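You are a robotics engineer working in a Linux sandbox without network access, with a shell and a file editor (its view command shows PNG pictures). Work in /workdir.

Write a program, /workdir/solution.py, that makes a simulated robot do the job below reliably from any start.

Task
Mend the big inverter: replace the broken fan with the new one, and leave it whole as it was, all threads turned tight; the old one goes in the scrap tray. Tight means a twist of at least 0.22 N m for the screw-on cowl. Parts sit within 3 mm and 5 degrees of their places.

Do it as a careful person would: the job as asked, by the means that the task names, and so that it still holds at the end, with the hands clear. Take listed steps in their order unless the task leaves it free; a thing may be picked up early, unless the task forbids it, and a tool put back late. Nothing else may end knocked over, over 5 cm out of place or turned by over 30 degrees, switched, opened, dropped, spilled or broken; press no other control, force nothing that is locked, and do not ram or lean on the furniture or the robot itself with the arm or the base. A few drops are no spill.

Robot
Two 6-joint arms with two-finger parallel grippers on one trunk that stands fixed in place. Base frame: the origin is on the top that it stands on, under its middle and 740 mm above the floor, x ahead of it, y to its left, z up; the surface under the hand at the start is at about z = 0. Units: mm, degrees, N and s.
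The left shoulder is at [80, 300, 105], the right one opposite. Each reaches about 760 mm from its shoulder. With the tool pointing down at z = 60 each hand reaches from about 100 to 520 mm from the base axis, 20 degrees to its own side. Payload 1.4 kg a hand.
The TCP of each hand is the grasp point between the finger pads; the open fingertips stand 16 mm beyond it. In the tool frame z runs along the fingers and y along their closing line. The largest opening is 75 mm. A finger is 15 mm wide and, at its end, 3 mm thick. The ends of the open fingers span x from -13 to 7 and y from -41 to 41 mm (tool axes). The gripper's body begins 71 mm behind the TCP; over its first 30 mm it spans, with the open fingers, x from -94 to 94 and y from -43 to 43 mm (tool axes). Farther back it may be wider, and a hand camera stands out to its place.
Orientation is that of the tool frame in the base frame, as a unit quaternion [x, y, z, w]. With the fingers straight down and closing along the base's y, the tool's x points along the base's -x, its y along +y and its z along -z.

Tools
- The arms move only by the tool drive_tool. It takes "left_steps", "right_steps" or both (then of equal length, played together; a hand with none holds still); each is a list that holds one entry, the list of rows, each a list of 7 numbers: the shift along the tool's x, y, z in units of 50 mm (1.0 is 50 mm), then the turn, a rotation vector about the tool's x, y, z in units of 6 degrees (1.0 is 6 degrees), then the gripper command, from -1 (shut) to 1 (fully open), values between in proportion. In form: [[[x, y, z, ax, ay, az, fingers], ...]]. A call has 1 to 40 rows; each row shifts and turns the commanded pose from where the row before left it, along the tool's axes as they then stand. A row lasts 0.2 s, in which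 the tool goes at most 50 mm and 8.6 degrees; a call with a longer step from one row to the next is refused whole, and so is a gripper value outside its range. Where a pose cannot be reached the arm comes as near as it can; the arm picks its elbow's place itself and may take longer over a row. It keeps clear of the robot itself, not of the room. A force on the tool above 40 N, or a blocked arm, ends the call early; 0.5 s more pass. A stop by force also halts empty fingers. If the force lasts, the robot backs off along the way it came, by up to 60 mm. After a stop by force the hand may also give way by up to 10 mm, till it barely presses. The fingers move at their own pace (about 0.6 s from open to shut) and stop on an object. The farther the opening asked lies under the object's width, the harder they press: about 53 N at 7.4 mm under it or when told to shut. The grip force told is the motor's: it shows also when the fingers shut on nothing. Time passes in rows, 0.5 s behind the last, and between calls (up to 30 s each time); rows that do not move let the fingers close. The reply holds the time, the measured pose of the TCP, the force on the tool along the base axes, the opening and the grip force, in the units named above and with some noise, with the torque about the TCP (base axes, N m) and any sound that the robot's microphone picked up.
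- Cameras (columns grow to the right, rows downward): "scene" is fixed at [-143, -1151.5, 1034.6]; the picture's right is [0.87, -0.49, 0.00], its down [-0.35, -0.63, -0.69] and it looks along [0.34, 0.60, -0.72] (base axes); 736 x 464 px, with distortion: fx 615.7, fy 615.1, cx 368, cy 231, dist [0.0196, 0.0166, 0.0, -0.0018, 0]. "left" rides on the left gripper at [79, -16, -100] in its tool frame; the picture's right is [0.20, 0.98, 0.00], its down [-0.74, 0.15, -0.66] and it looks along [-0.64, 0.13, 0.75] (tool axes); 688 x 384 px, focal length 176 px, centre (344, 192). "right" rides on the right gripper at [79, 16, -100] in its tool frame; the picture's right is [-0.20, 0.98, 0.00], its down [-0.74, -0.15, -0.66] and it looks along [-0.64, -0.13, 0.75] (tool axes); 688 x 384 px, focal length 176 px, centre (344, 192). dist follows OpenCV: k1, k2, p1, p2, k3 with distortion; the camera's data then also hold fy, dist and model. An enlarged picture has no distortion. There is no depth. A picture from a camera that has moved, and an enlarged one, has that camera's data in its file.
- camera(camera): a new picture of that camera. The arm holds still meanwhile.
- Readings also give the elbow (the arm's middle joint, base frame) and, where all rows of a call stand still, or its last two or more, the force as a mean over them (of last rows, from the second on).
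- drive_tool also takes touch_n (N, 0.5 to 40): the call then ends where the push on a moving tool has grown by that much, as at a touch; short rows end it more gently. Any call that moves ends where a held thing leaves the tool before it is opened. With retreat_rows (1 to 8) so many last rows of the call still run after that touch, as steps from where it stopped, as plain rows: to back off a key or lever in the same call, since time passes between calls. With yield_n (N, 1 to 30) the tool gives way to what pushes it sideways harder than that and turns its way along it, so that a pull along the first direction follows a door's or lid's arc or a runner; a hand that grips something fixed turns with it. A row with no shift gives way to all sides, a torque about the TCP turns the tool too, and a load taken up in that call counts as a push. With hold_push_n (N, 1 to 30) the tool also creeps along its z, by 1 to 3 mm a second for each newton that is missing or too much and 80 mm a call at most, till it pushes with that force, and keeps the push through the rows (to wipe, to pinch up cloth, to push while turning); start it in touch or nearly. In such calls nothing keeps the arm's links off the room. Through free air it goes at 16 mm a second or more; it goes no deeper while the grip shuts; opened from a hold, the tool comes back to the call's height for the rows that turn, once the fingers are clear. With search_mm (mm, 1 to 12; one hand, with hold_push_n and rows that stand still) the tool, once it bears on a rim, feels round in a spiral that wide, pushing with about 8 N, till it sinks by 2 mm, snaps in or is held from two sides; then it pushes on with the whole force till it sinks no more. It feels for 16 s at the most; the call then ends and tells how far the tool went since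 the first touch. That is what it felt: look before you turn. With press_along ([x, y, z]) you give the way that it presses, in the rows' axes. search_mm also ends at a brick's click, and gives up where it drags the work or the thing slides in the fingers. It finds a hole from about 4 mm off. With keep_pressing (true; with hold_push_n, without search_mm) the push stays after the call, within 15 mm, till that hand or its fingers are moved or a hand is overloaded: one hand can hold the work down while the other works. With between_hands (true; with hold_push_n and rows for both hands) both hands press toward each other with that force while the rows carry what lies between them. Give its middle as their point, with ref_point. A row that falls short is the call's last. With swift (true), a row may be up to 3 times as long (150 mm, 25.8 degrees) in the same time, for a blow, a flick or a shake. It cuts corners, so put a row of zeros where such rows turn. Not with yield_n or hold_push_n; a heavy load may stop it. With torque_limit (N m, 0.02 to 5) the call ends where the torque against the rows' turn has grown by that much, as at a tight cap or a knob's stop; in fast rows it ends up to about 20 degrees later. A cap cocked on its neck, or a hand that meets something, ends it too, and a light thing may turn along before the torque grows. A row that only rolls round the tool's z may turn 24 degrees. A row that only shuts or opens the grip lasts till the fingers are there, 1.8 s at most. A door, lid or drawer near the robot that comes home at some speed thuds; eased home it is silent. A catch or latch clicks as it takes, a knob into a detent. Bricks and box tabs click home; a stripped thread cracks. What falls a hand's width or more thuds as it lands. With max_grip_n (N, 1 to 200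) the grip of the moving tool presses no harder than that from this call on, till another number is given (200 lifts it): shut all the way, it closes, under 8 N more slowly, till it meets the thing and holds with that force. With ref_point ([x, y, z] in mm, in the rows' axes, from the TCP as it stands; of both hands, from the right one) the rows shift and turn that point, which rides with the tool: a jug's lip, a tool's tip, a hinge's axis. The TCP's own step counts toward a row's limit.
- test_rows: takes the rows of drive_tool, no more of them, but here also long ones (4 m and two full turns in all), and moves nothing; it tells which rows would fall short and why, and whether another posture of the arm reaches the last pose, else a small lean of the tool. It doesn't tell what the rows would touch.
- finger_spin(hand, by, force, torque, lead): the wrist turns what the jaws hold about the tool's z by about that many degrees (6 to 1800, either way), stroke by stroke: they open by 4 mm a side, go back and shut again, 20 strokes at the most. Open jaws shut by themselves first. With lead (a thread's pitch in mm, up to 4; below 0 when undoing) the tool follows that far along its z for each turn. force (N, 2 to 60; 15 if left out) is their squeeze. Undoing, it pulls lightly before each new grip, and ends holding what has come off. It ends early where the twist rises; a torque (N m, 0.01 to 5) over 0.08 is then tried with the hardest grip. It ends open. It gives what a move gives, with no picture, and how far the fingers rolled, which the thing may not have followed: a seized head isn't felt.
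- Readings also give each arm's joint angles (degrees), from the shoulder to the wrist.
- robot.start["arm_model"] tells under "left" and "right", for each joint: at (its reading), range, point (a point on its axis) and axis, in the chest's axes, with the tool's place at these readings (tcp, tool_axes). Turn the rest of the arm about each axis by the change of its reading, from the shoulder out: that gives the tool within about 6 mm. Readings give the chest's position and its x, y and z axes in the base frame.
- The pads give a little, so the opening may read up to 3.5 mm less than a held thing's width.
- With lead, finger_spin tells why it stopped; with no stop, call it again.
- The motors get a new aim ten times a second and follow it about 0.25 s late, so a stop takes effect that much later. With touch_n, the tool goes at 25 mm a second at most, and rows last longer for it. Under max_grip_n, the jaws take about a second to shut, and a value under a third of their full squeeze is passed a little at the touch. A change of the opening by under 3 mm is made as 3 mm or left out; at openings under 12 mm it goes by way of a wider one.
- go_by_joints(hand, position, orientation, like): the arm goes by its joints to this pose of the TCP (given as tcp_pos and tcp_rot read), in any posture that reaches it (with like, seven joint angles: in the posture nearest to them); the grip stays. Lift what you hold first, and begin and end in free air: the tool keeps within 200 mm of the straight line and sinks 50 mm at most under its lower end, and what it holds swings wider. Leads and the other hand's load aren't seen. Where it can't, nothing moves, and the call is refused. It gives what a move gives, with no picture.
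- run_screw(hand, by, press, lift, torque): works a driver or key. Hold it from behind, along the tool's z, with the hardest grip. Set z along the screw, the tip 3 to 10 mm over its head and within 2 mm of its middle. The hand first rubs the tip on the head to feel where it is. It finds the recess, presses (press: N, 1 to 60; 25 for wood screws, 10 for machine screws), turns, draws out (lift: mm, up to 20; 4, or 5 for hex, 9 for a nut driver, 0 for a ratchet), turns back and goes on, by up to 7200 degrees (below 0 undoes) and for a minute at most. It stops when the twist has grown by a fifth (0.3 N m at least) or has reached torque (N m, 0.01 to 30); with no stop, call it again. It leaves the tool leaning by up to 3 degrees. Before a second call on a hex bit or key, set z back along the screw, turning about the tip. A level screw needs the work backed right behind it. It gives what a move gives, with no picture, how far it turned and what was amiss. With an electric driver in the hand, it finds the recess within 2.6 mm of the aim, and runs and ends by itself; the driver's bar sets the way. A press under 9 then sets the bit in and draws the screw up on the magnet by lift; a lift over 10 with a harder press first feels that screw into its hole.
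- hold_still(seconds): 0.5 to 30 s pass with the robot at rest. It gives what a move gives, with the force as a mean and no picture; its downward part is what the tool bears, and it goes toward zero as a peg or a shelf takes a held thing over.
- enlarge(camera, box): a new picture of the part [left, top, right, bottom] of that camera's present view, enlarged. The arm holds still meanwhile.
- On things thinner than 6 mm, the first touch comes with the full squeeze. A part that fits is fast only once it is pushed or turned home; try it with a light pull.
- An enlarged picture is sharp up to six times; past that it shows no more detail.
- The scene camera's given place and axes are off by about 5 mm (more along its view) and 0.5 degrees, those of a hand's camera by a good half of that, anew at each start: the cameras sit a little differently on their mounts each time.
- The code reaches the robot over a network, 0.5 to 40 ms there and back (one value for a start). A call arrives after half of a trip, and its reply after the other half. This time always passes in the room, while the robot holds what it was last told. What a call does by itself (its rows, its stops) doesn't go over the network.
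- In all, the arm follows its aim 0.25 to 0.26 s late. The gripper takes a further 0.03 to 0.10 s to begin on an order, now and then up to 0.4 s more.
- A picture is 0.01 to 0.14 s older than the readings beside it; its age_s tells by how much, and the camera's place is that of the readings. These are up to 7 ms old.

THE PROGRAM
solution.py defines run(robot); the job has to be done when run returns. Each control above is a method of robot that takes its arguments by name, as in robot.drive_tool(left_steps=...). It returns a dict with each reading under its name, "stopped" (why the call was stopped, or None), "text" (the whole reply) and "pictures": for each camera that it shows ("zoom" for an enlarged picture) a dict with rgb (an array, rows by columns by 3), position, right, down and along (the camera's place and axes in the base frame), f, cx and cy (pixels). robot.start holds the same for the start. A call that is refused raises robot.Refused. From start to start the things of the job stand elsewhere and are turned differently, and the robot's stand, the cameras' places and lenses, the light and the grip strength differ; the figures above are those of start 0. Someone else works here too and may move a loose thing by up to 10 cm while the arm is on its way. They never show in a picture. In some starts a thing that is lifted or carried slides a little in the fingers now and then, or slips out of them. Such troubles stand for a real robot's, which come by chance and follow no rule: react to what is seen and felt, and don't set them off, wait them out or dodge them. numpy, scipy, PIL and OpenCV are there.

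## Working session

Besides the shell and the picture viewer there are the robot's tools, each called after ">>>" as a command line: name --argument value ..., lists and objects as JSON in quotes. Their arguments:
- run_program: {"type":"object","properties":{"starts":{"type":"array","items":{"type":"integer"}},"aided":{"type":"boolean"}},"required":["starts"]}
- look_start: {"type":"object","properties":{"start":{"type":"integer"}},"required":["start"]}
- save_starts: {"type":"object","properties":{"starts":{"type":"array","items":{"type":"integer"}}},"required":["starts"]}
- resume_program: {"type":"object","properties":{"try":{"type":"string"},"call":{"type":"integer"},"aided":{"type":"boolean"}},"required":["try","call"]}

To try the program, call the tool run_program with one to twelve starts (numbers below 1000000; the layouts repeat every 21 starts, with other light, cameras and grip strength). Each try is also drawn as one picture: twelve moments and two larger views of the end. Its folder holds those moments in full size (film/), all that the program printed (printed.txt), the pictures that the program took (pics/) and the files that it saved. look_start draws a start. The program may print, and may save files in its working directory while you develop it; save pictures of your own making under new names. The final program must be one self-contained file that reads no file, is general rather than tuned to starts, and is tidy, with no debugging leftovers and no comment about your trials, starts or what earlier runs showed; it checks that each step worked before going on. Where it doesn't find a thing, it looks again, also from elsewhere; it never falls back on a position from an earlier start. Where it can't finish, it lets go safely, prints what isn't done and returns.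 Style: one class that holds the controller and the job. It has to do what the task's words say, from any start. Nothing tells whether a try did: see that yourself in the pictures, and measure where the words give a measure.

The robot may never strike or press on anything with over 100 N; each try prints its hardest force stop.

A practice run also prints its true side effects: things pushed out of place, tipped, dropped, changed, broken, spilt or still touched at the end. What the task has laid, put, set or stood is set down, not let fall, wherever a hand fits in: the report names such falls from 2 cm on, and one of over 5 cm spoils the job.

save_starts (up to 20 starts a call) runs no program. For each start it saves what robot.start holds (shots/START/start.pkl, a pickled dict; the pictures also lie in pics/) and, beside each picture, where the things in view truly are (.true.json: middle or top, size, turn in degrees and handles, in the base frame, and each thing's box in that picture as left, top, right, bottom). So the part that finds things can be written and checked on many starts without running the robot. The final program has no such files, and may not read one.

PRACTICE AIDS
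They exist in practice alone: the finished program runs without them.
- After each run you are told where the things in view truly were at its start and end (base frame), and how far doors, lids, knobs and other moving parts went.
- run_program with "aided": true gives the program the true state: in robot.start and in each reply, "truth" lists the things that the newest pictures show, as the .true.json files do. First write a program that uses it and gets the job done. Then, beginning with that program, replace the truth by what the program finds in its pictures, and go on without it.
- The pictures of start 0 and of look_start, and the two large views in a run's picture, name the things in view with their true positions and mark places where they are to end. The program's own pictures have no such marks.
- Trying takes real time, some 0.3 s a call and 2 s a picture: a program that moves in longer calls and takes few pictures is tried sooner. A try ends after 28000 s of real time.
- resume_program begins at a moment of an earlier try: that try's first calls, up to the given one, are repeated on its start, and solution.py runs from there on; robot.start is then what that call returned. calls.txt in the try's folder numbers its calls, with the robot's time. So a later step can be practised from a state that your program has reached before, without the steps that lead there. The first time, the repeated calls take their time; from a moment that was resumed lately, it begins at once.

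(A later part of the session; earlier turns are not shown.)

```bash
    def carry(self, arm, goals, height):
        """Take the load to a height above the best of the goals; gives that goal's index."""
        choice = self.choose(arm, arm.load, goals)
        if choice is None:
            self.set_down(arm, self.free_spots(arm.load))
            raise Setback("the grip did not suit the goal")
        self.travel(arm, shift(0, 0, height) @ goals[choice[1]][0] @ choice[0])
        self.check_load(arm)
        return choice[1]

    def put(self, arm, place):
        """Lower the load till it stands, let go, and see that it is there."""
        name = arm.load
        target = place @ np.linalg.inv(arm.held)
        self.settle(arm, shift(0, 0, self.tool(arm)[2, 3] - target[2, 3]) @ target, 2, 3)
        if self.lower(arm, target, 12) > 9:
            self.avoided.append(place[:3, 3])
            self.rise(arm, 25)
            raise Setback(f"something is in the way of the {name}")
        self.let_go(arm)
        self.poses[name] = place
        self.rise(arm, 35)
        if not self.look(arm, name):
            self.search(name)

    def set_down(self, arm, spots):
        choice = self.choose(arm, arm.load, spots)
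        if choice is None:
            raise Setback(f"no room to set the {arm.load} down")
        self.put(arm, spots[self.carry(arm, spots[choice[1]:][:1], 25) + choice[1]][0])

    def holder(self, name):
        return next((arm for arm in self.arms if arm.load == name), None)

    def take(self, name, goals):
        """Get a thing into a hand that can bring it to its goals, by way of the bench if need be."""
        for _ in range(3):
            stop = None if self.holder(name) else self.fetch(name, goals)
            if stop is None:
                return self.holder(name)
            self.set_down(self.holder(name), [stop] + [(pose, cost + 50) for pose, cost in self.free_spots(name)])
        raise Setback(f"the {name} could not be brought within reach")

    def at_neck(self, name):
        """A thing's pose in the inverter's frame, if it is over the neck."""
        pose = np.linalg.inv(self.poses["inverter"]) @ self.poses[name]
        return pose if length(pose[:2, 3]) < 15 and pose[2, 3] > 40 else None

    def seats(self, name, yaws):
        return [(self.poses["inverter"] @ upright(0, 0, MODELS[name].rest, yaw), cost) for yaw, cost in yaws]

    def insert(self, name, yaws):
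        """Bring a thing over the neck, line it up by sight and lower it to where it comes to rest."""
        model = MODELS[name]
        arm = self.take(name, lambda: self.seats(name, yaws))
        yaw = yaws[self.carry(arm, self.seats(name, yaws), model.seat + model.rise - model.rest + 2)]

        def target():
            return self.seats(name, [yaw])[0][0] @ np.linalg.inv(arm.held)

        for attempt in range(7):
            if not self.look(arm, "inverter") and attempt == 0:
                self.refind_inverter(arm)
            aside = upright(0, 0, 0, 72 * attempt)[:3, 0] * (1.1 if attempt > 1 else 0)
            above = model.entry - model.rest
            self.settle(arm, shift(0, 0, above + 12) @ target(), 1.5, 3)
            self.settle(arm, shift(*aside[:2], above + 4) @ target(), 0.45, 7)
            if self.lower(arm, shift(*aside) @ target(), 4, 4) < 3.5:
                return arm
            self.glide(arm, shift(0, 0, above + 14) @ target(), 4)
            self.check_load(arm)
        self.set_down(arm, self.free_spots(name))
        raise Setback(f"the {name} did not go in")

    def refind_inverter(self, arm):
        """Find the inverter's neck from a wider view, after it has been moved."""
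        known = self.poses["inverter"]
        view = self.snapshot(arm)
        pose = self.examine(arm, view, "inverter", known, ON_BENCH, 110, swing=30)
        if pose is None:
            raise Setback("the inverter was not seen")
        self.poses["inverter"] = pose
        if length(gap(known, pose)[:3]) > 10:
            raise Setback("the inverter has been moved")

    # The cowl's thread

    def grip_cowl(self, way):
        """Grip the cowl's bar, by its sides or its ends, at the start of a stroke; way 1 undoes, -1 tightens."""
        arm, model = self.main, MODELS["cowl"]
        known = self.poses["cowl"]
        swing = way * (heading(known) - self.bearing(arm, known))
        yaw = way * ((swing + 55) % 90 - 55 - swing)
        grip = grip_pose(model, 90 * round(yaw / 90), STROKE_TILT)
        target = shift(0, 0, 2) @ known @ grip
        self.set_fingers(arm, 75)
        if length(gap(self.tool(arm), target)[:3]) < 15:
            self.drive(arm, np.linspace(arm.joints, self.joints_for(arm, target)[0], 14)[1:])
            self.settle(arm, target, 2.5, 2)
        else:
            self.travel(arm, shift(0, 0, 30) @ target)
        if not self.look(arm, "cowl", (-3, 0, 3)) or length(gap(known, self.poses["cowl"])[3:]) > 20:
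            self.rise(arm, 40)
            self.search("cowl", (88,))
            raise Setback("the cowl was not where it had been")
        target = self.poses["cowl"] @ grip
        if self.tool(arm)[2, 3] > target[2, 3] + 10:
            self.settle(arm, shift(0, 0, 26) @ target, 2, 2)
            self.lower(arm, shift(0, 0, 3) @ target, touch=8)
        self.settle(arm, target, 0.9)
        self.clasp(arm, "cowl", grip)

    def twist(self, angle, step=6.0, **options):
        """Turn the gripped cowl along its thread; gives the reply."""
        arm = self.main
        before, start = self.tool(arm) @ arm.held, self.true_tool(arm, backward(arm.build, arm.command) - arm.lag, arm.errors)[0]
        axis = frame(self.poses["cowl"][:3, 3])
        angles = np.linspace(0, angle, int(abs(angle) / step) + 2)[1:]
        tools = np.array([axis @ upright(0, 0, PITCH * a / 360, a) @ np.linalg.inv(axis) @ start for a in angles])
        reply = self.drive(arm, self.joints_for(arm, tools), **options)
        done = wrapped(heading(self.tool(arm) @ arm.held) - heading(before))
        self.turned += done
        self.poses["cowl"] = axis @ upright(0, 0, PITCH * done / 360, heading(self.tool(arm) @ arm.held))
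        return reply

    def stroke_left(self, way):
        """The angle from the hand's present turn to the end of a stroke."""
        return wrapped(self.bearing(self.main, self.poses["cowl"]) + way * 46 - heading(self.tool(self.main) @ FLIP))

    def open_hand(self):
        self.main.load = None
        self.set_fingers(self.main, 75)

    def unscrew(self):
        """Undo the cowl by quarter turns until a light pull lifts it."""
        arm = self.main
        for _ in range(20):
            self.grip_cowl(1)
            self.twist(self.stroke_left(1))
            if self.turned > 620:
                tool = self.tool(arm)
                if not self.glide(arm, shift(0, 0, 14) @ tool, 2, touch_n=9)["stopped"] and self.tool(arm)[2, 3] > tool[2, 3] + 7:
                    self.rise(arm, 28)
                    self.check_load(arm)
                    return
                self.settle(arm, tool, 1.5, 1)
            self.open_hand()
        raise Setback("the cowl did not come off")

    def screw_on(self):
        """Do the cowl up by quarter turns, pressing lightly, till the twist rises, and then tighten it."""
        arm, idle = self.main, []
        for _ in range(18):
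            if arm.load is None:
                self.grip_cowl(-1)
            down = (self.tool(arm)[:3, :3].T @ -Z).tolist()
            if not idle:
                self.press(arm, 6)
            reply = self.twist(self.stroke_left(-1), 5, torque_limit=0.3, hold_push_n=5, press_along=down)
            idle.append(arm.torque)
            self.press(arm, 1, 4)
            if (reply["stopped"] or idle[-1] > np.median(idle) + 0.25) and self.tighten(min(np.median(idle), 0.3)):
                self.open_hand()
                return
            self.open_hand()
        raise Setback("the cowl's thread did not take")

    def tighten(self, idle):
        """Turn on in small steps till the twist is well over that of free turning; False if the cowl goes along."""
        for _ in range(9):
            self.twist(-2, rests=3)
            if self.main.torque > idle + TWIST:
                return True
        return False

    # The job

    def survey(self):
        for arm in self.arms:
            if arm.reading[2, 3] < 200:
                self.drive(arm, self.column(arm, self.tool(arm), 215)[1:], 15)
        for arm in self.arms:
            self.park(arm)
        self.search("cowl", (MODELS["cowl"].seat,))
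        cowl = self.poses["cowl"] = upright(*self.poses["cowl"][:2, 3], MODELS["cowl"].seat, heading(self.poses["cowl"]))
        arm = self.main = min(self.arms, key=lambda arm: length((cowl[:3, 3] - arm.build.base)[:2]))
        self.calibrate(arm, "cowl")
        self.travel(arm, upright(*self.poses["cowl"][:2, 3], 215, self.bearing(arm, cowl)) @ turn(-20 * Y) @ FLIP)
        guess = upright(*self.poses["cowl"][:2, 3], 0, 0)
        pose = self.examine(arm, self.snapshot(arm), "inverter", guess, AT_NECK, 2)
        if pose is None:
            raise Setback("the inverter was not seen under its cowl")
        self.poses["inverter"] = pose
        for name in ("tray", "new fan"):
            self.search(name)

    def set_aside(self, name):
        self.set_down(self.take(name, lambda: self.free_spots(name)), self.free_spots(name))

    def remove_cowl(self):
        if self.holder("cowl") is None and self.at_neck("cowl") is not None:
            self.unscrew()
        if self.holder("cowl") or self.poses["cowl"][2, 3] > 10:
            self.set_aside("cowl")

    def remove_filter(self):
        if "filter" not in self.poses:
            self.inspect("filter")
            self.filter_yaw = heading(self.at_neck("filter"))
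        if self.holder("filter") or self.poses["filter"][2, 3] > 10:
            self.set_aside("filter")

    def inspect(self, name):
        """Look at the inverter and at a thing that should sit in it; gives that thing's pose in the inverter."""
        arm, model = self.main, MODELS[name]
        seat = self.poses["inverter"] @ shift(0, 0, model.seat)
        self.poses.setdefault(name, seat)
        for swing in (0, 40, -40):
            self.travel(arm, upright(*seat[:2, 3], max(model.seat + model.height + 38, 150), self.bearing(arm, seat) + swing)
                        @ turn(-12 * Y) @ FLIP)
            if name != "cowl" and not self.look(arm, "inverter"):
                self.refind_inverter(arm)
            if self.look(arm, name, (0, 4)):
                return self.at_neck(name)
        raise Setback(f"the {name} was not seen in the inverter")

    def tray_places(self):
        return [(self.poses["tray"] @ upright(x, y, 4, yaw), 0.5 * np.hypot(x, y))
                for x, y, yaw in grid((-16, 0, 16), (-7, 0, 7), range(0, 360, 30))]

    def scrap_old_fan(self):
        if "old fan" not in self.poses:
            self.inspect("old fan")
        if self.holder("old fan") or not self.in_tray():
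            arm = self.take("old fan", self.tray_places)
            for _ in range(3):
                known, index = self.poses["tray"], self.carry(arm, self.tray_places(), 45)
                if not self.look(arm, "tray"):
                    self.search("tray")
                elif length(gap(known, self.poses["tray"])[:3]) < 15:
                    self.put(arm, self.tray_places()[index][0])
                    break
        if self.holder("old fan") or not self.in_tray():
            raise Setback("the old fan is not in the tray")

    def in_tray(self):
        place = (np.linalg.inv(self.poses["tray"]) @ self.poses["old fan"])[:3, 3]
        return (abs(place) < (40, 30, 12)).all()

    def check_seat(self, name):
        pose = self.inspect(name)
        if pose is None or length(pose[:2, 3]) > 2.5 or abs(pose[2, 3] - MODELS[name].seat) > 2 or lean(pose) > 3:
            raise Setback(f"the {name} does not sit in its place")

    def fit_new_fan(self):
        arm = self.insert("new fan", [(0, 0), (180, 0)])
        for force in (15, 22, 30):
            if "snap" in self.press(arm, force, 8)["text"]:
                break
        self.press(arm, 1, 8)
        self.let_go(arm)
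        self.rise(arm, 40)
        self.check_seat("new fan")

    def fit_filter(self):
        arm = self.insert("filter", [(self.filter_yaw + yaw, 30 * (yaw != 0)) for yaw in range(0, 360, 60)])
        self.let_go(arm)
        self.rise(arm, 30)
        self.check_seat("filter")

    def fit_cowl(self):
        if self.holder("cowl") or self.at_neck("cowl") is None:
            arm = self.insert("cowl", [(yaw, 0) for yaw in range(0, 360, 15)])
            self.poses["cowl"] = self.tool(arm) @ arm.held
        self.screw_on()
        self.rise(self.main, 30)
        self.check_seat("cowl")

    def attempt(self, step, tries=6):
        for left in range(tries)[::-1]:
            try:
                return step()
            except Setback as setback:
                print(f"Setback: {setback}.")
                if not left:
                    raise

    def withdraw(self):
        """Set down whatever is held and take the hands clear."""
        for arm in self.arms:
            try:
                if arm.load:
                    self.attempt(lambda: arm.load and self.set_down(arm, self.free_spots(arm.load)), 3)
                self.park(arm)
            except Setback as setback:
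                print(f"The {arm.name} hand stays where it is: {setback}.")

    def run(self):
        steps = [("find the parts", self.survey), ("take the cowl off", self.remove_cowl),
                 ("take the filter out", self.remove_filter), ("scrap the old fan", self.scrap_old_fan),
                 ("fit the new fan", self.fit_new_fan), ("put the filter back", self.fit_filter),
                 ("screw the cowl on tight", self.fit_cowl)]
        try:
            while steps:
                self.attempt(steps[0][1])
                print(f"Done: {steps.pop(0)[0]}.")
        except Setback:
            print("Not done: " + ", ".join(title for title, _ in steps) + ".")
        self.withdraw()


def run(robot):
    Mender(robot).run()
E
cat > tail.py <<'E'


# ---- development logging (not part of the final program)
import pickle, builtins, time, traceback
np.set_printoptions(precision=1, suppress=True, linewidth=200)
_LOG = open('log.txt', 'w', buffering=1); _S = Record(n=0, depth=0, v=0, truth={}, me=None, t0=time.time())
def _log(*a): builtins.print(f'[{_S.n}]' + ' ' * _S.depth, *a, file=_LOG)
def print(*a): builtins.print(*a); _log('PRINT', *a)
def _fmt(x):
    if isinstance(x, np.ndarray) and x.shape == (4, 4):
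        f = x if x[2, 2] > 0 else x @ FLIP
        return f'<{x[0,3]:.1f} {x[1,3]:.1f} {x[2,3]:.1f} y{heading(f):.1f} l{lean(f):.1f}>'
    if isinstance(x, Record): return getattr(x, 'name', 'R')
    if isinstance(x, float): return f'{x:.2f}'
    if isinstance(x, (tuple, list)) and len(x) < 7: return '(' + ' '.join(map(_fmt, x)) + ')'
    if isinstance(x, (str, int, bool, np.bool_)) or x is None: return str(x)
    return '.'
def _trace(name):
    f = getattr(Mender, name)
    def g(self, *a, **k):
        _S.me = self; _log(name, *map(_fmt, a)); _S.depth += 1
        try: r = f(self, *a, **k)
        finally: _S.depth -= 1
        if r is not None: _log(' =', _fmt(r))
        return r
    setattr(Mender, name, g)
for _n in 'travel lower look scan search calibrate check_load plan clasp fetch put set_down insert grip_cowl twist tighten inspect refind_inverter'.split(): _trace(_n)
_call = Mender.call
def _c(self, control, **k):
    r = _call(self, control, **k); _S.n += 1
    for t in r.get('truth', []): _S.truth[t['name']] = t
    if control == 'drive_tool':
        arm = self.arms[0 if 'left_steps' in k else 1]; h = arm.name
        extra = [l for l in r['text'].split('\n') if not l.startswith(('left', 'right', 'chest', 'time', 'truth', 'stopped in'))]
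        _log(f"   d{len(k[h + '_steps'][0])}", _fmt(self.tool(arm)), 'e', gap(arm.command, arm.reading), 'F', r[h + '_force'], 'Tz', arm.torque, 'o', arm.opening, 'STOP ' + r['stopped'][:90] if r['stopped'] else '', extra or '')
    return r
Mender.call = _c
_fit = fit
def fit(view, pose, edges, spread, bodies=(), reach=3.0):
    r = _fit(view, pose, edges, spread, bodies, reach); _S.last = r; return r
_rec = recognise
def recognise(view, model, guesses, offsets, spread, bodies=(), **k):
    name = next(n for n, m in MODELS.items() if m.edges is model.edges); _S.v += 1
    r = _rec(view, model, guesses, offsets, spread, bodies, **k); p, share, count = _S.last
    tn = {'cowl': 'screw-on cowl', 'filter': 'dust filter', 'old fan': 'broken fan', 'tray': 'scrap tray', 'inverter': 'big inverter'}.get(name, name); t = _S.truth.get(tn)
    _log(f'   v{_S.v}', name, 'OK' if r is not None else 'FAIL', _fmt(p if r is None else r), f'{share:.2f} {count}', 'truth', t and (t['centre'][:2], t['foot_top_z'][0], t['yaw'], t['tilt']))
    v = Record(**{**vars(view), 'rgb': cv2.imencode('.jpg', view.rgb.astype(np.uint8), [cv2.IMWRITE_JPEG_QUALITY, 97])[1]})
    pickle.dump((name, v, guesses, offsets, spread, bodies, r, p, t), open(f'v{_S.v}.pkl', 'wb'))
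    return r
_solve = Mender.solve_errors
def _s(self, arm, name, sights, tips):
    r = _solve(self, arm, name, sights, tips); _log('   errors', arm.errors, 'tips', tips, 'rms', np.sqrt((r ** 2).mean(0)).round(2).tolist(), _fmt(self.poses[name])); return r
Mender.solve_errors = _s
_attempt = Mender.attempt
def _a(self, step, tries=6):
    pickle.dump({k: v for k, v in vars(self).items() if k != 'robot'}, open(f'state{_S.n}.pkl', 'wb')); _log('STEP', step.__name__, f'real {time.time() - _S.t0:.0f}s')
    return _attempt(self, step, 3)
Mender.attempt = _a
E
cat > /workdir/dev/build.sh <<'E'
#!/bin/sh
cd /workdir/src; cat part1.py part2.py part3.py > /tmp/core.py
if [ "$1" = final ]; then cp /tmp/core.py ../solution.py; else cat /tmp/core.py tail.py > ../solution.py; fi
python3 -c "import ast;ast.parse(open('/workdir/solution.py').read())"
E
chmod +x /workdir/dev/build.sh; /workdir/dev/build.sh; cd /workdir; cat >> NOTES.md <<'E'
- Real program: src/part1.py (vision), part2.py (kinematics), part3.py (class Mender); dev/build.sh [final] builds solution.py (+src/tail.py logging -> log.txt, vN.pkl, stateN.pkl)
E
cat > dev/u6.py <<'E'
from u2 import *
import time
names={'cowl':'screw-on cowl','tray':'scrap tray','new fan':'new fan'}
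for s in range(21):
    d=start(s); T={}
    for f in glob.glob(f'/workdir/shots/{s}/pics/*.true.json'):
        j=json.load(open(f))
        for t in (j if isinstance(j,list) else j.get('things',j)): T[t['name']]=t
    out=[]
    for n,z in (('cowl',86),('tray',0),('new fan',0)):
        r=[]
        for c in ('scene','left','right'):
            p=d['pictures'][c]; v=view_of(p,camera_pose(p)); P,C=blobs(v,MODELS[n],z,*ZONE)
            e=length(P[:,:2]-T[names[n]]['centre'][:2]); i=np.nonzero(e<(45 if c=='scene' else 70))[0]
            r.append(f'{i[0]}/{len(P)}:{C[i[0]]:.2f}' if len(i) else '-')
        out.append(n+' '+' '.join(f'{x:10}' for x in r))
    print(s,*out)
E
time python3 dev/u6.py
```

```text
0 cowl 0/21:0.69  -          0/8:0.47   tray 0/17:0.64  -          0/7:0.17   new fan 0/47:1.04  -          0/29:0.85 
1 cowl 0/18:0.65  -          4/9:0.18   tray 0/18:0.72  -          0/2:0.60   new fan 0/27:1.08  -          -         
2 cowl 0/14:0.50  -          0/9:0.39   tray 0/11:0.66  -          0/2:0.70   new fan 0/38:0.94  0/9:1.01   0/23:1.03 
3 cowl 11/23:0.21 -          0/8:0.43   tray 0/19:0.75  -          0/6:0.67   new fan 0/49:0.77  -          2/23:0.56 
4 cowl 0/20:0.51  -          2/7:0.32   tray 0/13:0.63  -          0/1:0.61   new fan 0/46:0.93  -          -         
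5 cowl -          -          0/6:0.37   tray 1/15:0.59  -          0/3:0.42   new fan -          -          4/23:0.31 
6 cowl 0/19:0.65  -          0/7:0.43   tray 0/17:0.75  -          0/1:0.40   new fan 17/36:0.24 5/7:0.15   19/20:0.05
7 cowl 0/15:0.50  -          3/5:0.06   tray 0/10:0.51  -          1/4:0.08   new fan 0/34:1.00  -          -         
8 cowl 0/15:0.46  -          -          tray 0/6:0.54   -          0/1:0.72   new fan 0/31:1.02  0/3:0.98   0/14:1.00 
9 cowl 0/23:0.63  -          0/10:0.54  tray 0/10:0.61  -          0/2:0.72   new fan 0/33:0.93  -          -         
10 cowl 0/19:0.53  -          -          tray 0/11:0.67  -          0/1:0.68   new fan 0/45:1.01  1/10:0.34  -         
11 cowl 0/14:0.78  0/9:0.27   -          tray -          -          0/3:0.71   new fan 0/34:1.04  0/15:0.91  -         
12 cowl 0/29:0.70  -          0/9:0.35   tray 0/17:0.75  -          0/7:0.71   new fan 2/38:0.62  -          3/21:0.42 
13 cowl 0/13:0.48  -          6/9:0.09   tray 0/7:0.63   -          0/1:0.26   new fan 0/27:1.05  -          -         
14 cowl 0/15:0.49  -          0/5:0.36   tray 0/6:0.63   -          0/1:0.70   new fan 0/43:1.00  2/5:0.36   -         
15 cowl 0/20:0.71  -          1/11:0.22  tray 0/14:0.70  -          0/7:0.67   new fan 0/46:1.03  -          0/21:0.79 
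16 cowl 0/18:0.71  0/8:0.35   -          tray 0/14:0.74  -          0/4:0.27   new fan 0/38:1.04  0/21:1.11  -         
17 cowl 0/14:0.66  -          1/6:0.31   tray 0/9:0.52   -          0/3:0.55   new fan 0/33:1.02  0/9:0.96   -         
18 cowl 0/22:0.58  -          -          tray 0/16:0.64  -          0/1:0.10   new fan 0/39:0.97  -          -         
19 cowl 0/22:0.69  -          0/9:0.52   tray 0/17:0.61  -          0/2:0.37   new fan 0/42:0.99  -          -         
20 cowl 0/14:0.48  -          1/8:0.40   tray 0/8:0.69   -          0/4:0.68   new fan 0/42:0.96  -          0/18:1.07 
real	0m10.456s
user	0m9.397s
sys	0m0.761s
```

```bash
cd /workdir; ls; wc -l src/*.py; cat dev/build.sh
```

```text
dev
pics
runs
shots
solution.py
src
start0
  352 src/part1.py
   49 src/part2.py
  829 src/part3.py
   58 src/tail.py
 1288 total
#!/bin/sh
cd /workdir/src; cat part1.py part2.py part3.py > /tmp/core.py
if [ "$1" = final ]; then cp /tmp/core.py ../solution.py; else cat /tmp/core.py tail.py > ../solution.py; fi
python3 -c "import ast;ast.parse(open('/workdir/solution.py').read())"
```

```bash
cd /workdir; cat src/part1.py src/part2.py
```

```text
"""Mend the big inverter: cowl off, filter out, change the fan, filter in, cowl on tight.

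Lengths are in mm and angles in degrees. A pose is a 4 x 4 matrix. The frame of a thing lies in
the middle of its underside, x along its grip bar; that of the inverter lies under its neck.
"""
from types import SimpleNamespace as Record

import cv2
import numpy as np
from scipy.ndimage import gaussian_filter1d, maximum_filter
from scipy.optimize import least_squares
from scipy.spatial import ConvexHull
from scipy.spatial.transform import Rotation

X, Y, Z = np.eye(3)


def frame(position=(0, 0, 0), axes=np.eye(3)):
    pose = np.eye(4)
    pose[:3, :3], pose[:3, 3] = axes, position
    return pose


def shift(x, y, z):
    return frame((x, y, z))


def turn(vector):
    return frame(axes=Rotation.from_rotvec(vector, degrees=True).as_matrix())


def upright(x, y, z, yaw):
    return shift(x, y, z) @ turn(yaw * Z)


def nudged(pose, step):
    """The pose shifted by step[:3] and turned about its own origin by step[3:]."""
    return frame(pose[:3, 3] + step[:3], turn(step[3:])[:3, :3] @ pose[:3, :3])


def gap(start, end):
    """The step that nudges one pose to another."""
    spin = Rotation.from_matrix(end[:3, :3] @ start[:3, :3].T).as_rotvec(degrees=True)
    return np.r_[end[:3, 3] - start[:3, 3], spin]


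def placed(pose, points):
    """Points of a frame, or of each in a stack of frames, in the frame that the pose is given in."""
    return points @ np.swapaxes(pose[..., :3, :3], -1, -2) + pose[..., None, :3, 3]


def heading(pose):
    return np.degrees(np.arctan2(pose[1, 0], pose[0, 0]))


def lean(pose):
    return np.degrees(np.arccos(np.clip(pose[2, 2], -1, 1)))


def wrapped(angle, period=360):
    return (angle + period / 2) % period - period / 2


def length(vectors):
    return np.linalg.norm(vectors, axis=-1)


def grid(*ranges):
    return np.stack(np.meshgrid(*ranges, indexing="ij"), -1).reshape(-1, len(ranges)).astype(float)


def around(half, step):
    return step * np.arange(-round(half / step), round(half / step) + 1)


def solid(corners):
    """A convex body, as its corners and the planes of its faces."""
    corners = np.array(corners, float)
    return Record(corners=corners, planes=np.unique(ConvexHull(corners).equations.round(5), axis=0))


def block(xs, ys, zs):
    return solid(grid(xs, ys, zs))


def drum(radii, zs, angles=range(0, 360, 20), middle=(0, 0)):
    radius, angle, z = grid(radii, np.radians(angles), zs).T
    return solid(np.c_[middle[0] + radius * np.cos(angle), middle[1] + radius * np.sin(angle), z])


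def edge(start, end, lighter, face=Z, count=1):
    """Samples of an edge: point, direction, way to its lighter side, normal that must face the camera."""
    start, end = np.array(start, float), np.array(end, float)
    return np.array([[start + (end - start) * (i + 0.5) / count, (end - start) / length(end - start), lighter, face]
                     for i in range(count)])


def tinted(tint, *edges):
    """Edges with a fifth row: the weights of red, green and blue by which one side is lighter."""
    edges = np.vstack(edges)
    return np.concatenate([edges, np.tile(tint, (len(edges), 1, 1))], axis=1)


def spun(count, *edges):
    """Edges repeated evenly round z."""
    return np.vstack([np.vstack(edges) @ turn(360 * i / count * Z)[:3, :3].T for i in range(count)])


def circle(radius, z, lighter, face=Z, count=48):
    return spun(count, edge((radius, -1, z), (radius, 1, z), lighter, face))


def outline(half_x, half_y, z, outward, facing=0, step=4):
    """A rectangle, lighter outside (outward 1) or inside (-1), of walls that face the camera (1) or not (-1)."""
    x, y = half_x - 2, half_y - 2
    return spun(2, edge((half_x, -y, z), (half_x, y, z), outward * X, facing * X if facing else Z, round(2 * y / step)),
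                edge((-x, half_y, z), (x, half_y, z), outward * Y, facing * Y if facing else Z, round(2 * x / step)))


def stripes(count, inner, outer, half_width, z, samples):
    return spun(count, *[edge((inner, side * half_width, z), (outer, side * half_width, z), -side * Y, Z, samples)
                         for side in (1, -1)])


GREY, PALE, BROWN, RED, YELLOW = (0.3, 0.4, 0.3), (0, 0.5, 0.5), (1.3, 0, -0.9), (1, -0.5, -0.5), (0.2, 0.8, -1)
NEUTRAL = (-1, 0, 1)


def fan_model(hue, *edges):
    hole = circle(27.9, 25, X)
    return Record(
        top=25, height=41, radius=34, period=180, likeness=90, hue=hue,
        edges=np.vstack([tinted(PALE, hole[abs(hole[:, 0, 1]) > 8]), *edges]),
        bar=tinted(GREY, outline(17.7, 5.7, 41, -1, 1, 3), stripes(2, 19, 26, 6.1, 25, 3)),
        solids=[block((-30, 30), (-30, 30), (0, 25)), block((-18, 18), (-6, 6), (25, 41))],
        entry=86, seat=55, rest=57, hold=35.5, widths=(12, 36), grips=range(0, 360, 90), rise=50)


def inverter_model():
    body = [block((-178, -31), (-78, 78), (0, 85)), block((31, 88), (-78, 78), (0, 85)),
            block((-31, 31), (31, 78), (0, 85)), block((-31, 31), (-78, -31), (0, 85))]
    neck = [drum((46.7, 50.3), (85, 98), (a, a + 15, a + 30)) for a in range(0, 360, 30)]
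    lid = outline(125, 75.2, 85, -1, 0, 10)
    lid[:, 0, 0] -= 45
    edges = tinted(RED, lid, outline(35, 35, 85, 1), circle(50.3, 98, X, -X), circle(50.3, 85, X, X),
                   circle(46.7, 98, -X, X), circle(46.7, 85, -X, -X))
    return Record(top=85, radius=70, period=360, likeness=360, hue=None, edges=edges, bar=None, solids=body + neck)


MODELS = {
    "inverter": inverter_model(),
    "cowl": Record(
        top=44, height=64, radius=55, period=180, likeness=18, hue=NEUTRAL,
        edges=tinted(PALE, stripes(20, 31.5, 48.5, 2.25, 44, 3), circle(30, 44, X, Z, 20), circle(50, 44, -X, Z, 20)),
        bar=tinted(GREY, outline(24, 7, 63.5, -1, 1, 2), outline(24, 7, 44, 1, 1, 2)),
        solids=[drum([55], (0, 44)), block((-24, 24), (-7, 7), (44, 64))],
        entry=98, seat=86, rest=92, hold=55.5, widths=(14, 48), grips=range(0, 360, 90), rise=42),
    "filter": Record(
        top=19, height=34, radius=45, period=60, likeness=60, hue=NEUTRAL,
        edges=tinted(PALE, stripes(6, 11, 39, 1.6, 19.8, 6), circle(40.9, 19, X), circle(45.1, 19, -X, -X)), bar=None,
        solids=[drum([45], (0, 19)), drum([9], (19, 34))],
        entry=98, seat=85, rest=85, hold=30, widths=(17, 17), grips=range(0, 360, 30), rise=36),
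    "old fan": fan_model(NEUTRAL, tinted(PALE, outline(30, 30, 25, -1))),
    "new fan": fan_model((-1.5, 0, 1), tinted(BROWN, outline(30, 30, 25, 1, -1), outline(30, 30, 0, 1, 1)),
                         tinted(PALE, outline(30, 30, 25, -1, 1))),
    "tray": Record(
        top=30, radius=60, period=180, likeness=180, hue=(0, 1, -1),
        edges=tinted(YELLOW, outline(70, 60, 30, -1, -1, 6), outline(70, 60, 0, -1, 1, 6)), bar=None,
        solids=[block((-70, 70), (-60, 60), (0, 4))] + [block((s * 67, s * 70), (-60, 60), (0, 30)) for s in (1, -1)]
        + [block((-70, 70), (s * 57, s * 60), (0, 30)) for s in (1, -1)]),
}


def finger_solids(opening):
    corners = np.array([(5, 0, 17), (-7.5, 0, 17), (5, 3.5, 17), (-7.5, 3.5, 17), (-71, 0, -58), (-71, 24, -58),
                        (4, 0, -58), (4, 24, -58)])
    return [solid((corners + (0, opening / 2, 0)) * (1, side, 1)) for side in (1, -1)]


def finger_edges(opening, camera_side):
    """The outlines of the far and the near fingertip, as the hand's camera sees them."""
    outlines = {-1: [(-25.1, 0.6, -5.1), (-7.2, 0.8, 16.6), (4.6, 1.05, 16.8), (4.7, 2.75, 16.8), (3.9, 6, 4.3),
                     (2.95, 9.05, -7.4)],
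                1: [(-24.8, 0.75, -4.9), (-5.75, 0.65, 17.6), (4.1, 1.5, 16.45), (4.15, 3.2, 16.45), (3.8, 5.85, 4.25),
                    (2.75, 8.55, -7.5)]}
    edges = []
    for nearness, corners in outlines.items():
        side = nearness * camera_side
        corners = (np.array(corners) + (0, opening / 2, 0)) * (1, side, 1)
        lighter = (-side * Y, -side * Y, Z, side * Y, side * Y)
        for start, end, way, count in zip(corners, corners[1:], lighter, (10, 4, 2, 6, 6)):
            edges.append(edge(start + 0.1 * (end - start), end - 0.1 * (end - start), way, -Z, count))
    return tinted((1, 0, 0), *edges)


def camera_pose(picture):
    axes = Rotation.from_matrix(np.array([picture["right"], picture["down"], picture["along"]]).T).as_matrix()
    return frame(picture["position"], axes)


def view_of(picture, pose):
    return Record(rgb=np.asarray(picture["rgb"], np.float32), pose=pose, dist=picture.get("dist"),
                  focal=np.array([picture["f"], picture.get("fy", picture["f"])]),
                  centre=np.array([picture["cx"], picture["cy"]]))


def project(view, points):
    local = (points - view.pose[:3, 3]) @ view.pose[:3, :3]
    flat = local[..., :2] / np.maximum(local[..., 2:], 1)
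    if view.dist is not None:
        square = np.minimum((flat ** 2).sum(-1, keepdims=True), 4)
        flat = flat * (1 + square * (view.dist[0] + square * view.dist[1]))
    return flat * view.focal + view.centre


def pixels_per_mm(view, point):
    return view.focal[0] / max((point - view.pose[:3, 3]) @ view.pose[:3, 2], 30)


def sample(image, pixels, outside=0.0):
    """The image at rows and columns of pixel places."""
    pixels = np.clip(pixels, -9, 9999).astype(np.float32)
    return np.concatenate([cv2.remap(image, part, None, cv2.INTER_LINEAR, borderValue=(outside,) * 4)
                           for part in np.array_split(pixels, len(pixels) // 30000 + 1)])


def hidden(eye, points, bodies):
    """Which points lie behind one of the bodies, a list of (pose, solid, slack)."""
    covered = np.zeros(len(points), bool)
    for pose, body, slack in bodies:
        normals = body.planes[:, :3] @ pose[:3, :3].T
        height = (points - pose[:3, 3]) @ normals.T + body.planes[:, 3] - slack
        rate = (eye - points) @ normals.T + 1e-9
        enters = np.where(rate < 0, -height / rate, 0).max(1)
        leaves = np.where(rate > 0, -height / rate, 1).min(1)
        covered |= np.maximum(enters, 0) < np.minimum(leaves, 1)
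    return covered


def visible(view, pose, edges, bodies=()):
    points, eye = placed(pose, edges[:, 0]), view.pose[:3, 3]
    rays = (eye - points) / length(eye - points)[:, None]
    pixels = project(view, points)
    inside = ((pixels > 4) & (pixels < np.array(view.rgb.shape[1::-1]) - 5)).all(1)
    facing = (rays * (edges[:, 3] @ pose[:3, :3].T)).sum(1) > 0.05
    return edges[inside & facing & ~hidden(eye, points, bodies)]


def edge_pixels(view, pose, edges):
    """Where the samples fall in the picture, and the unit steps across to their lighter sides."""
    pixels, ahead, aside = (project(view, placed(pose, edges[:, 0] + 0.1 * way)) for way in (0, edges[:, 1], edges[:, 2]))
    across = (ahead - pixels)[:, ::-1] * (-1, 1)
    across *= (np.sign((across * (aside - pixels)).sum(1)) / (length(across) + 1e-12))[:, None]
    return pixels, across


def slope_fields(view, blur):
    """The slopes of each colour along the picture's rows and columns, as shares of the brightness."""
    smooth = cv2.GaussianBlur(view.rgb, (0, 0), blur)
    return [np.gradient(smooth, axis=axis) * np.float32(blur) / (smooth.mean(2, keepdims=True) + 15) for axis in (1, 0)]


def match(view, fields, pose, edges, offsets, bodies=()):
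    """How well (up to 1) the edges lie on the picture's slopes, for the pose shifted by each of the offsets."""
    edges = visible(view, pose, edges, bodies)
    if len(edges) < 6:
        return np.zeros(len(offsets))
    across = edge_pixels(view, pose, edges)[1]
    pixels = project(view, placed(pose, edges[:, 0]) + offsets[:, None])
    right, down = (np.einsum("ijk,jk->ij", sample(field, pixels), edges[:, 4]) for field in fields)
    return ((right * across[:, 0] + down * across[:, 1]) / (np.hypot(right, down) + 0.025)).sum(1) / (len(edges) + 6)


def find_edges(view, pose, edges, reach):
    """For each sample the nearby point of the picture where it gets lighter fastest, and how clearly."""
    pixels, across = edge_pixels(view, pose, edges)
    steps = around(reach + 3, 0.5)
    lines = pixels[:, None] + steps[:, None] * across[:, None]
    colours = np.mean([sample(view.rgb, lines + side * across[:, None, ::-1] * (-1, 1)) for side in around(2, 1)], 0)
    slopes = 2 * gaussian_filter1d((colours * edges[:, None, 4]).sum(2), 1.8, axis=1, order=1)
    favoured = slopes * np.exp(-0.35 * (steps / reach) ** 2)
    best, row = favoured[:, 6:-6].argmax(1) + 6, np.arange(len(edges))
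    before, peak, after = (slopes[row, best + i] for i in (-1, 0, 1))
    offset = steps[best] + 0.25 * np.clip((before - after) / np.minimum(before - 2 * peak + after, -1e-6), -2, 2)
    clarity = peak / (colours[row, best].mean(1) + 15) * (peak + 0.2 >= np.maximum(before, after))
    return pixels + offset[:, None] * across, across, np.clip((clarity - 0.008) / 0.04, 0, 1)


def fit(view, pose, edges, spread, bodies=(), reach=3.0):
    """Fit edges to a picture, from a pose that is known to within spread (six values).

    Gives the pose, the share of the visible samples that lie on an edge, and their number.
    """
    prior, firmness = pose, np.diag(np.array(spread, float) ** -2)
    scale = pixels_per_mm(view, placed(pose, edges[:, 0]).mean(0))
    for span in np.maximum([reach * scale, 0.7 * reach * scale, 0.4 * reach * scale, 3, 2], 2):
        shown = visible(view, pose, edges, bodies)
        if len(shown) < 12:
            return prior, 0.0, 0
        found, across, clarity = find_edges(view, pose, shown, span)
        for narrowing in (2, 3, 4.5, 6):
            points = placed(pose, shown[:, 0])
            pixels = project(view, points)
            misses = ((found - pixels) * across).sum(1)
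            rates = np.stack([((project(view, points + 0.01 * way) - pixels) * across).sum(1) for way in (X, Y, Z)], 1)
            rates = 100 * np.c_[rates, np.radians(np.cross(points - pose[:3, 3], rates))]
            noise = max(0.8, span / narrowing)
            weighted = rates.T * clarity / (1 + (misses / noise) ** 2) ** 2 / noise ** 2
            pose = nudged(pose, np.linalg.solve(weighted @ rates + firmness,
                                                weighted @ misses + firmness @ gap(pose, prior)))
    good = (abs(misses) < 1.2) & (clarity > 0.1)
    return pose, good.mean(), int(good.sum())


def blobs(view, model, z, xs, ys, step=4.0):
    """Places, best first, where a patch of the thing's hue and size stands out on all sides."""
    xs, ys = (np.arange(low - 120, high + 120, step) for low, high in (xs, ys))
    points = grid(xs, ys, [z + model.top]).reshape(len(xs), len(ys), 3)
    hues = cv2.GaussianBlur(np.log(view.rgb + 8) @ np.float32(model.hue), (0, 0), 1)
    plan = sample(hues, project(view, points), np.nan)
    plan[np.isnan(plan)] = np.median(hues)
    x, y = np.meshgrid(*[around(1.6 * model.radius + 16, step)] * 2, indexing="ij")
    radius, sector = np.hypot(x, y), np.arctan2(y, x) // (np.pi / 4) % 8
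    ring = (radius > 1.6 * model.radius) & (radius < 1.6 * model.radius + 16)
    inner, *outer = (cv2.filter2D(plan, -1, (mask / mask.sum()).astype(np.float32))
                     for mask in [radius < 0.9 * model.radius] + [ring & (sector == i) for i in range(8)])
    contrast = inner - np.sort(outer, axis=0)[2:7].mean(0)
    border = round(120 / step)
    peaks = (contrast == maximum_filter(contrast, round(model.radius / step))) & (contrast > 0.04)
    peaks[:border] = peaks[-border:] = peaks[:, :border] = peaks[:, -border:] = False
    order = np.argsort(-contrast[peaks])
    return points[peaks][order] - model.top * Z, contrast[peaks][order]


def recognise(view, model, guesses, offsets, spread, bodies=(), enough=0.6):
    """The thing's pose, fitted from the best of the shifted guesses, or None where it isn't there."""
    def covers(pose):
        return [(pose, part, -0.8) for part in model.solids] + list(bodies)

    scale = pixels_per_mm(view, guesses[0][:3, 3] + model.top * Z)
    fields = slope_fields(view, max(1.3 * scale, 1))
    scores = np.array([match(view, fields, guess, model.edges, offsets, covers(guess)) for guess in guesses])
    guess, offset = np.unravel_index(scores.argmax(), scores.shape)
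    pose = shift(*offsets[offset]) @ guesses[guess]
    pose, share, count = fit(view, pose, model.edges, spread, covers(pose))
    if share < enough or count < 22:
        return None
    if model.bar is not None:
        fields = slope_fields(view, max(0.5 * scale, 1))
        turns = [pose @ turn(angle * Z) for angle in range(0, model.period, model.likeness)]
        pose = max(turns, key=lambda p: match(view, fields, p, model.bar, np.zeros((1, 3)), covers(p))[0])
    return pose


FLIP = turn(180 * Y)


def arm_lengths(model, chest):
    """The arm's base and link vectors, read off its model at the posture with the tool straight down."""
    joints, pose, points = (0, 1, 3, 4, 5, 6), np.eye(4), []
    for joint, angle in zip(joints, (0, 0, 90, 90, 90, 0)):
        point, axis = np.array(model["point"][joint]), np.array(model["axis"][joint])
        points.append(placed(pose, point[None])[0])
        pose = pose @ frame(point) @ turn(axis / length(axis) * (angle - model["at"][joint])) @ frame(-point)
    tcp = placed(pose, np.array([model["tcp"]]))[0]
    base, wrist = points[0] * (1, 1, 0), np.r_[points[5][:2], points[4][2]]
    links = np.diff([base, *points[1:4], wrist], axis=0) * (1, 0, 1)
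    limits = np.array(model["range"], float)[list(joints)]
    limits[0], limits[2, 0] = np.array([-1, 1]) * abs(limits[0]).min(), 26
    return Record(base=base + chest, links=links, offset=(tcp - wrist) * (-1, 0, -1), limits=limits)


def forward(build, joints):
    """The tool's poses for rows of joint angles."""
    q = np.atleast_2d(joints)
    pitches = np.cumsum(np.c_[np.zeros(len(q)), q[:, 1:4] - (0, 90, 90)], axis=1)
    wrist = sum(Rotation.from_euler("ZY", np.c_[q[:, 0], pitch], degrees=True).apply(link)
                for pitch, link in zip(pitches.T, build.links))
    axes = (Rotation.from_euler("ZY", np.c_[q[:, 0], pitches[:, 3]], degrees=True)
            * Rotation.from_euler("XZ", np.c_[90 - q[:, 4], -q[:, 5]], degrees=True)).as_matrix() @ FLIP[:3, :3]
    poses = np.tile(np.eye(4), (len(q), 1, 1))
    poses[:, :3, :3], poses[:, :3, 3] = axes, build.base + wrist + axes @ build.offset
    return poses


def backward(build, poses):
    """Rows of joint angles for the tool's poses; an arm that is too short is left stretched."""
    poses = np.reshape(poses, (-1, 4, 4))
    wrist = poses[:, :3, 3] - poses[:, :3, :3] @ build.offset - build.base
    swing = np.degrees(np.arctan2(wrist[:, 1], wrist[:, 0]))
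    local = Rotation.from_rotvec(np.outer(-swing, Z), degrees=True).as_matrix() @ poses[:, :3, :3] @ FLIP[:3, :3]
    pitch = np.arctan2(local[:, 0, 2], local[:, 2, 2])
    side = np.degrees(np.arcsin(np.clip(local[:, 1, 2], -1, 1)))
    roll = np.degrees(np.arctan2(local[:, 1, 0], local[:, 1, 1]))
    shoulder, upper, fore, hand = build.links @ (1, 0, -1j)
    span = length(wrist[:, :2]) - 1j * wrist[:, 2] - shoulder - hand * np.exp(1j * pitch)
    bend = np.arccos(np.clip((abs(span) ** 2 - abs(upper) ** 2 - abs(fore) ** 2) / (2 * abs(upper * fore)), -1, 1))
    elbow = bend - np.angle(fore / upper)
    lift = np.angle(span / (upper + fore * np.exp(1j * elbow)))
    lift, elbow, pitch = np.degrees([lift, elbow, pitch])
    return np.c_[swing, lift, elbow + 90, pitch - lift - elbow + 90, 90 + side, -roll]
```

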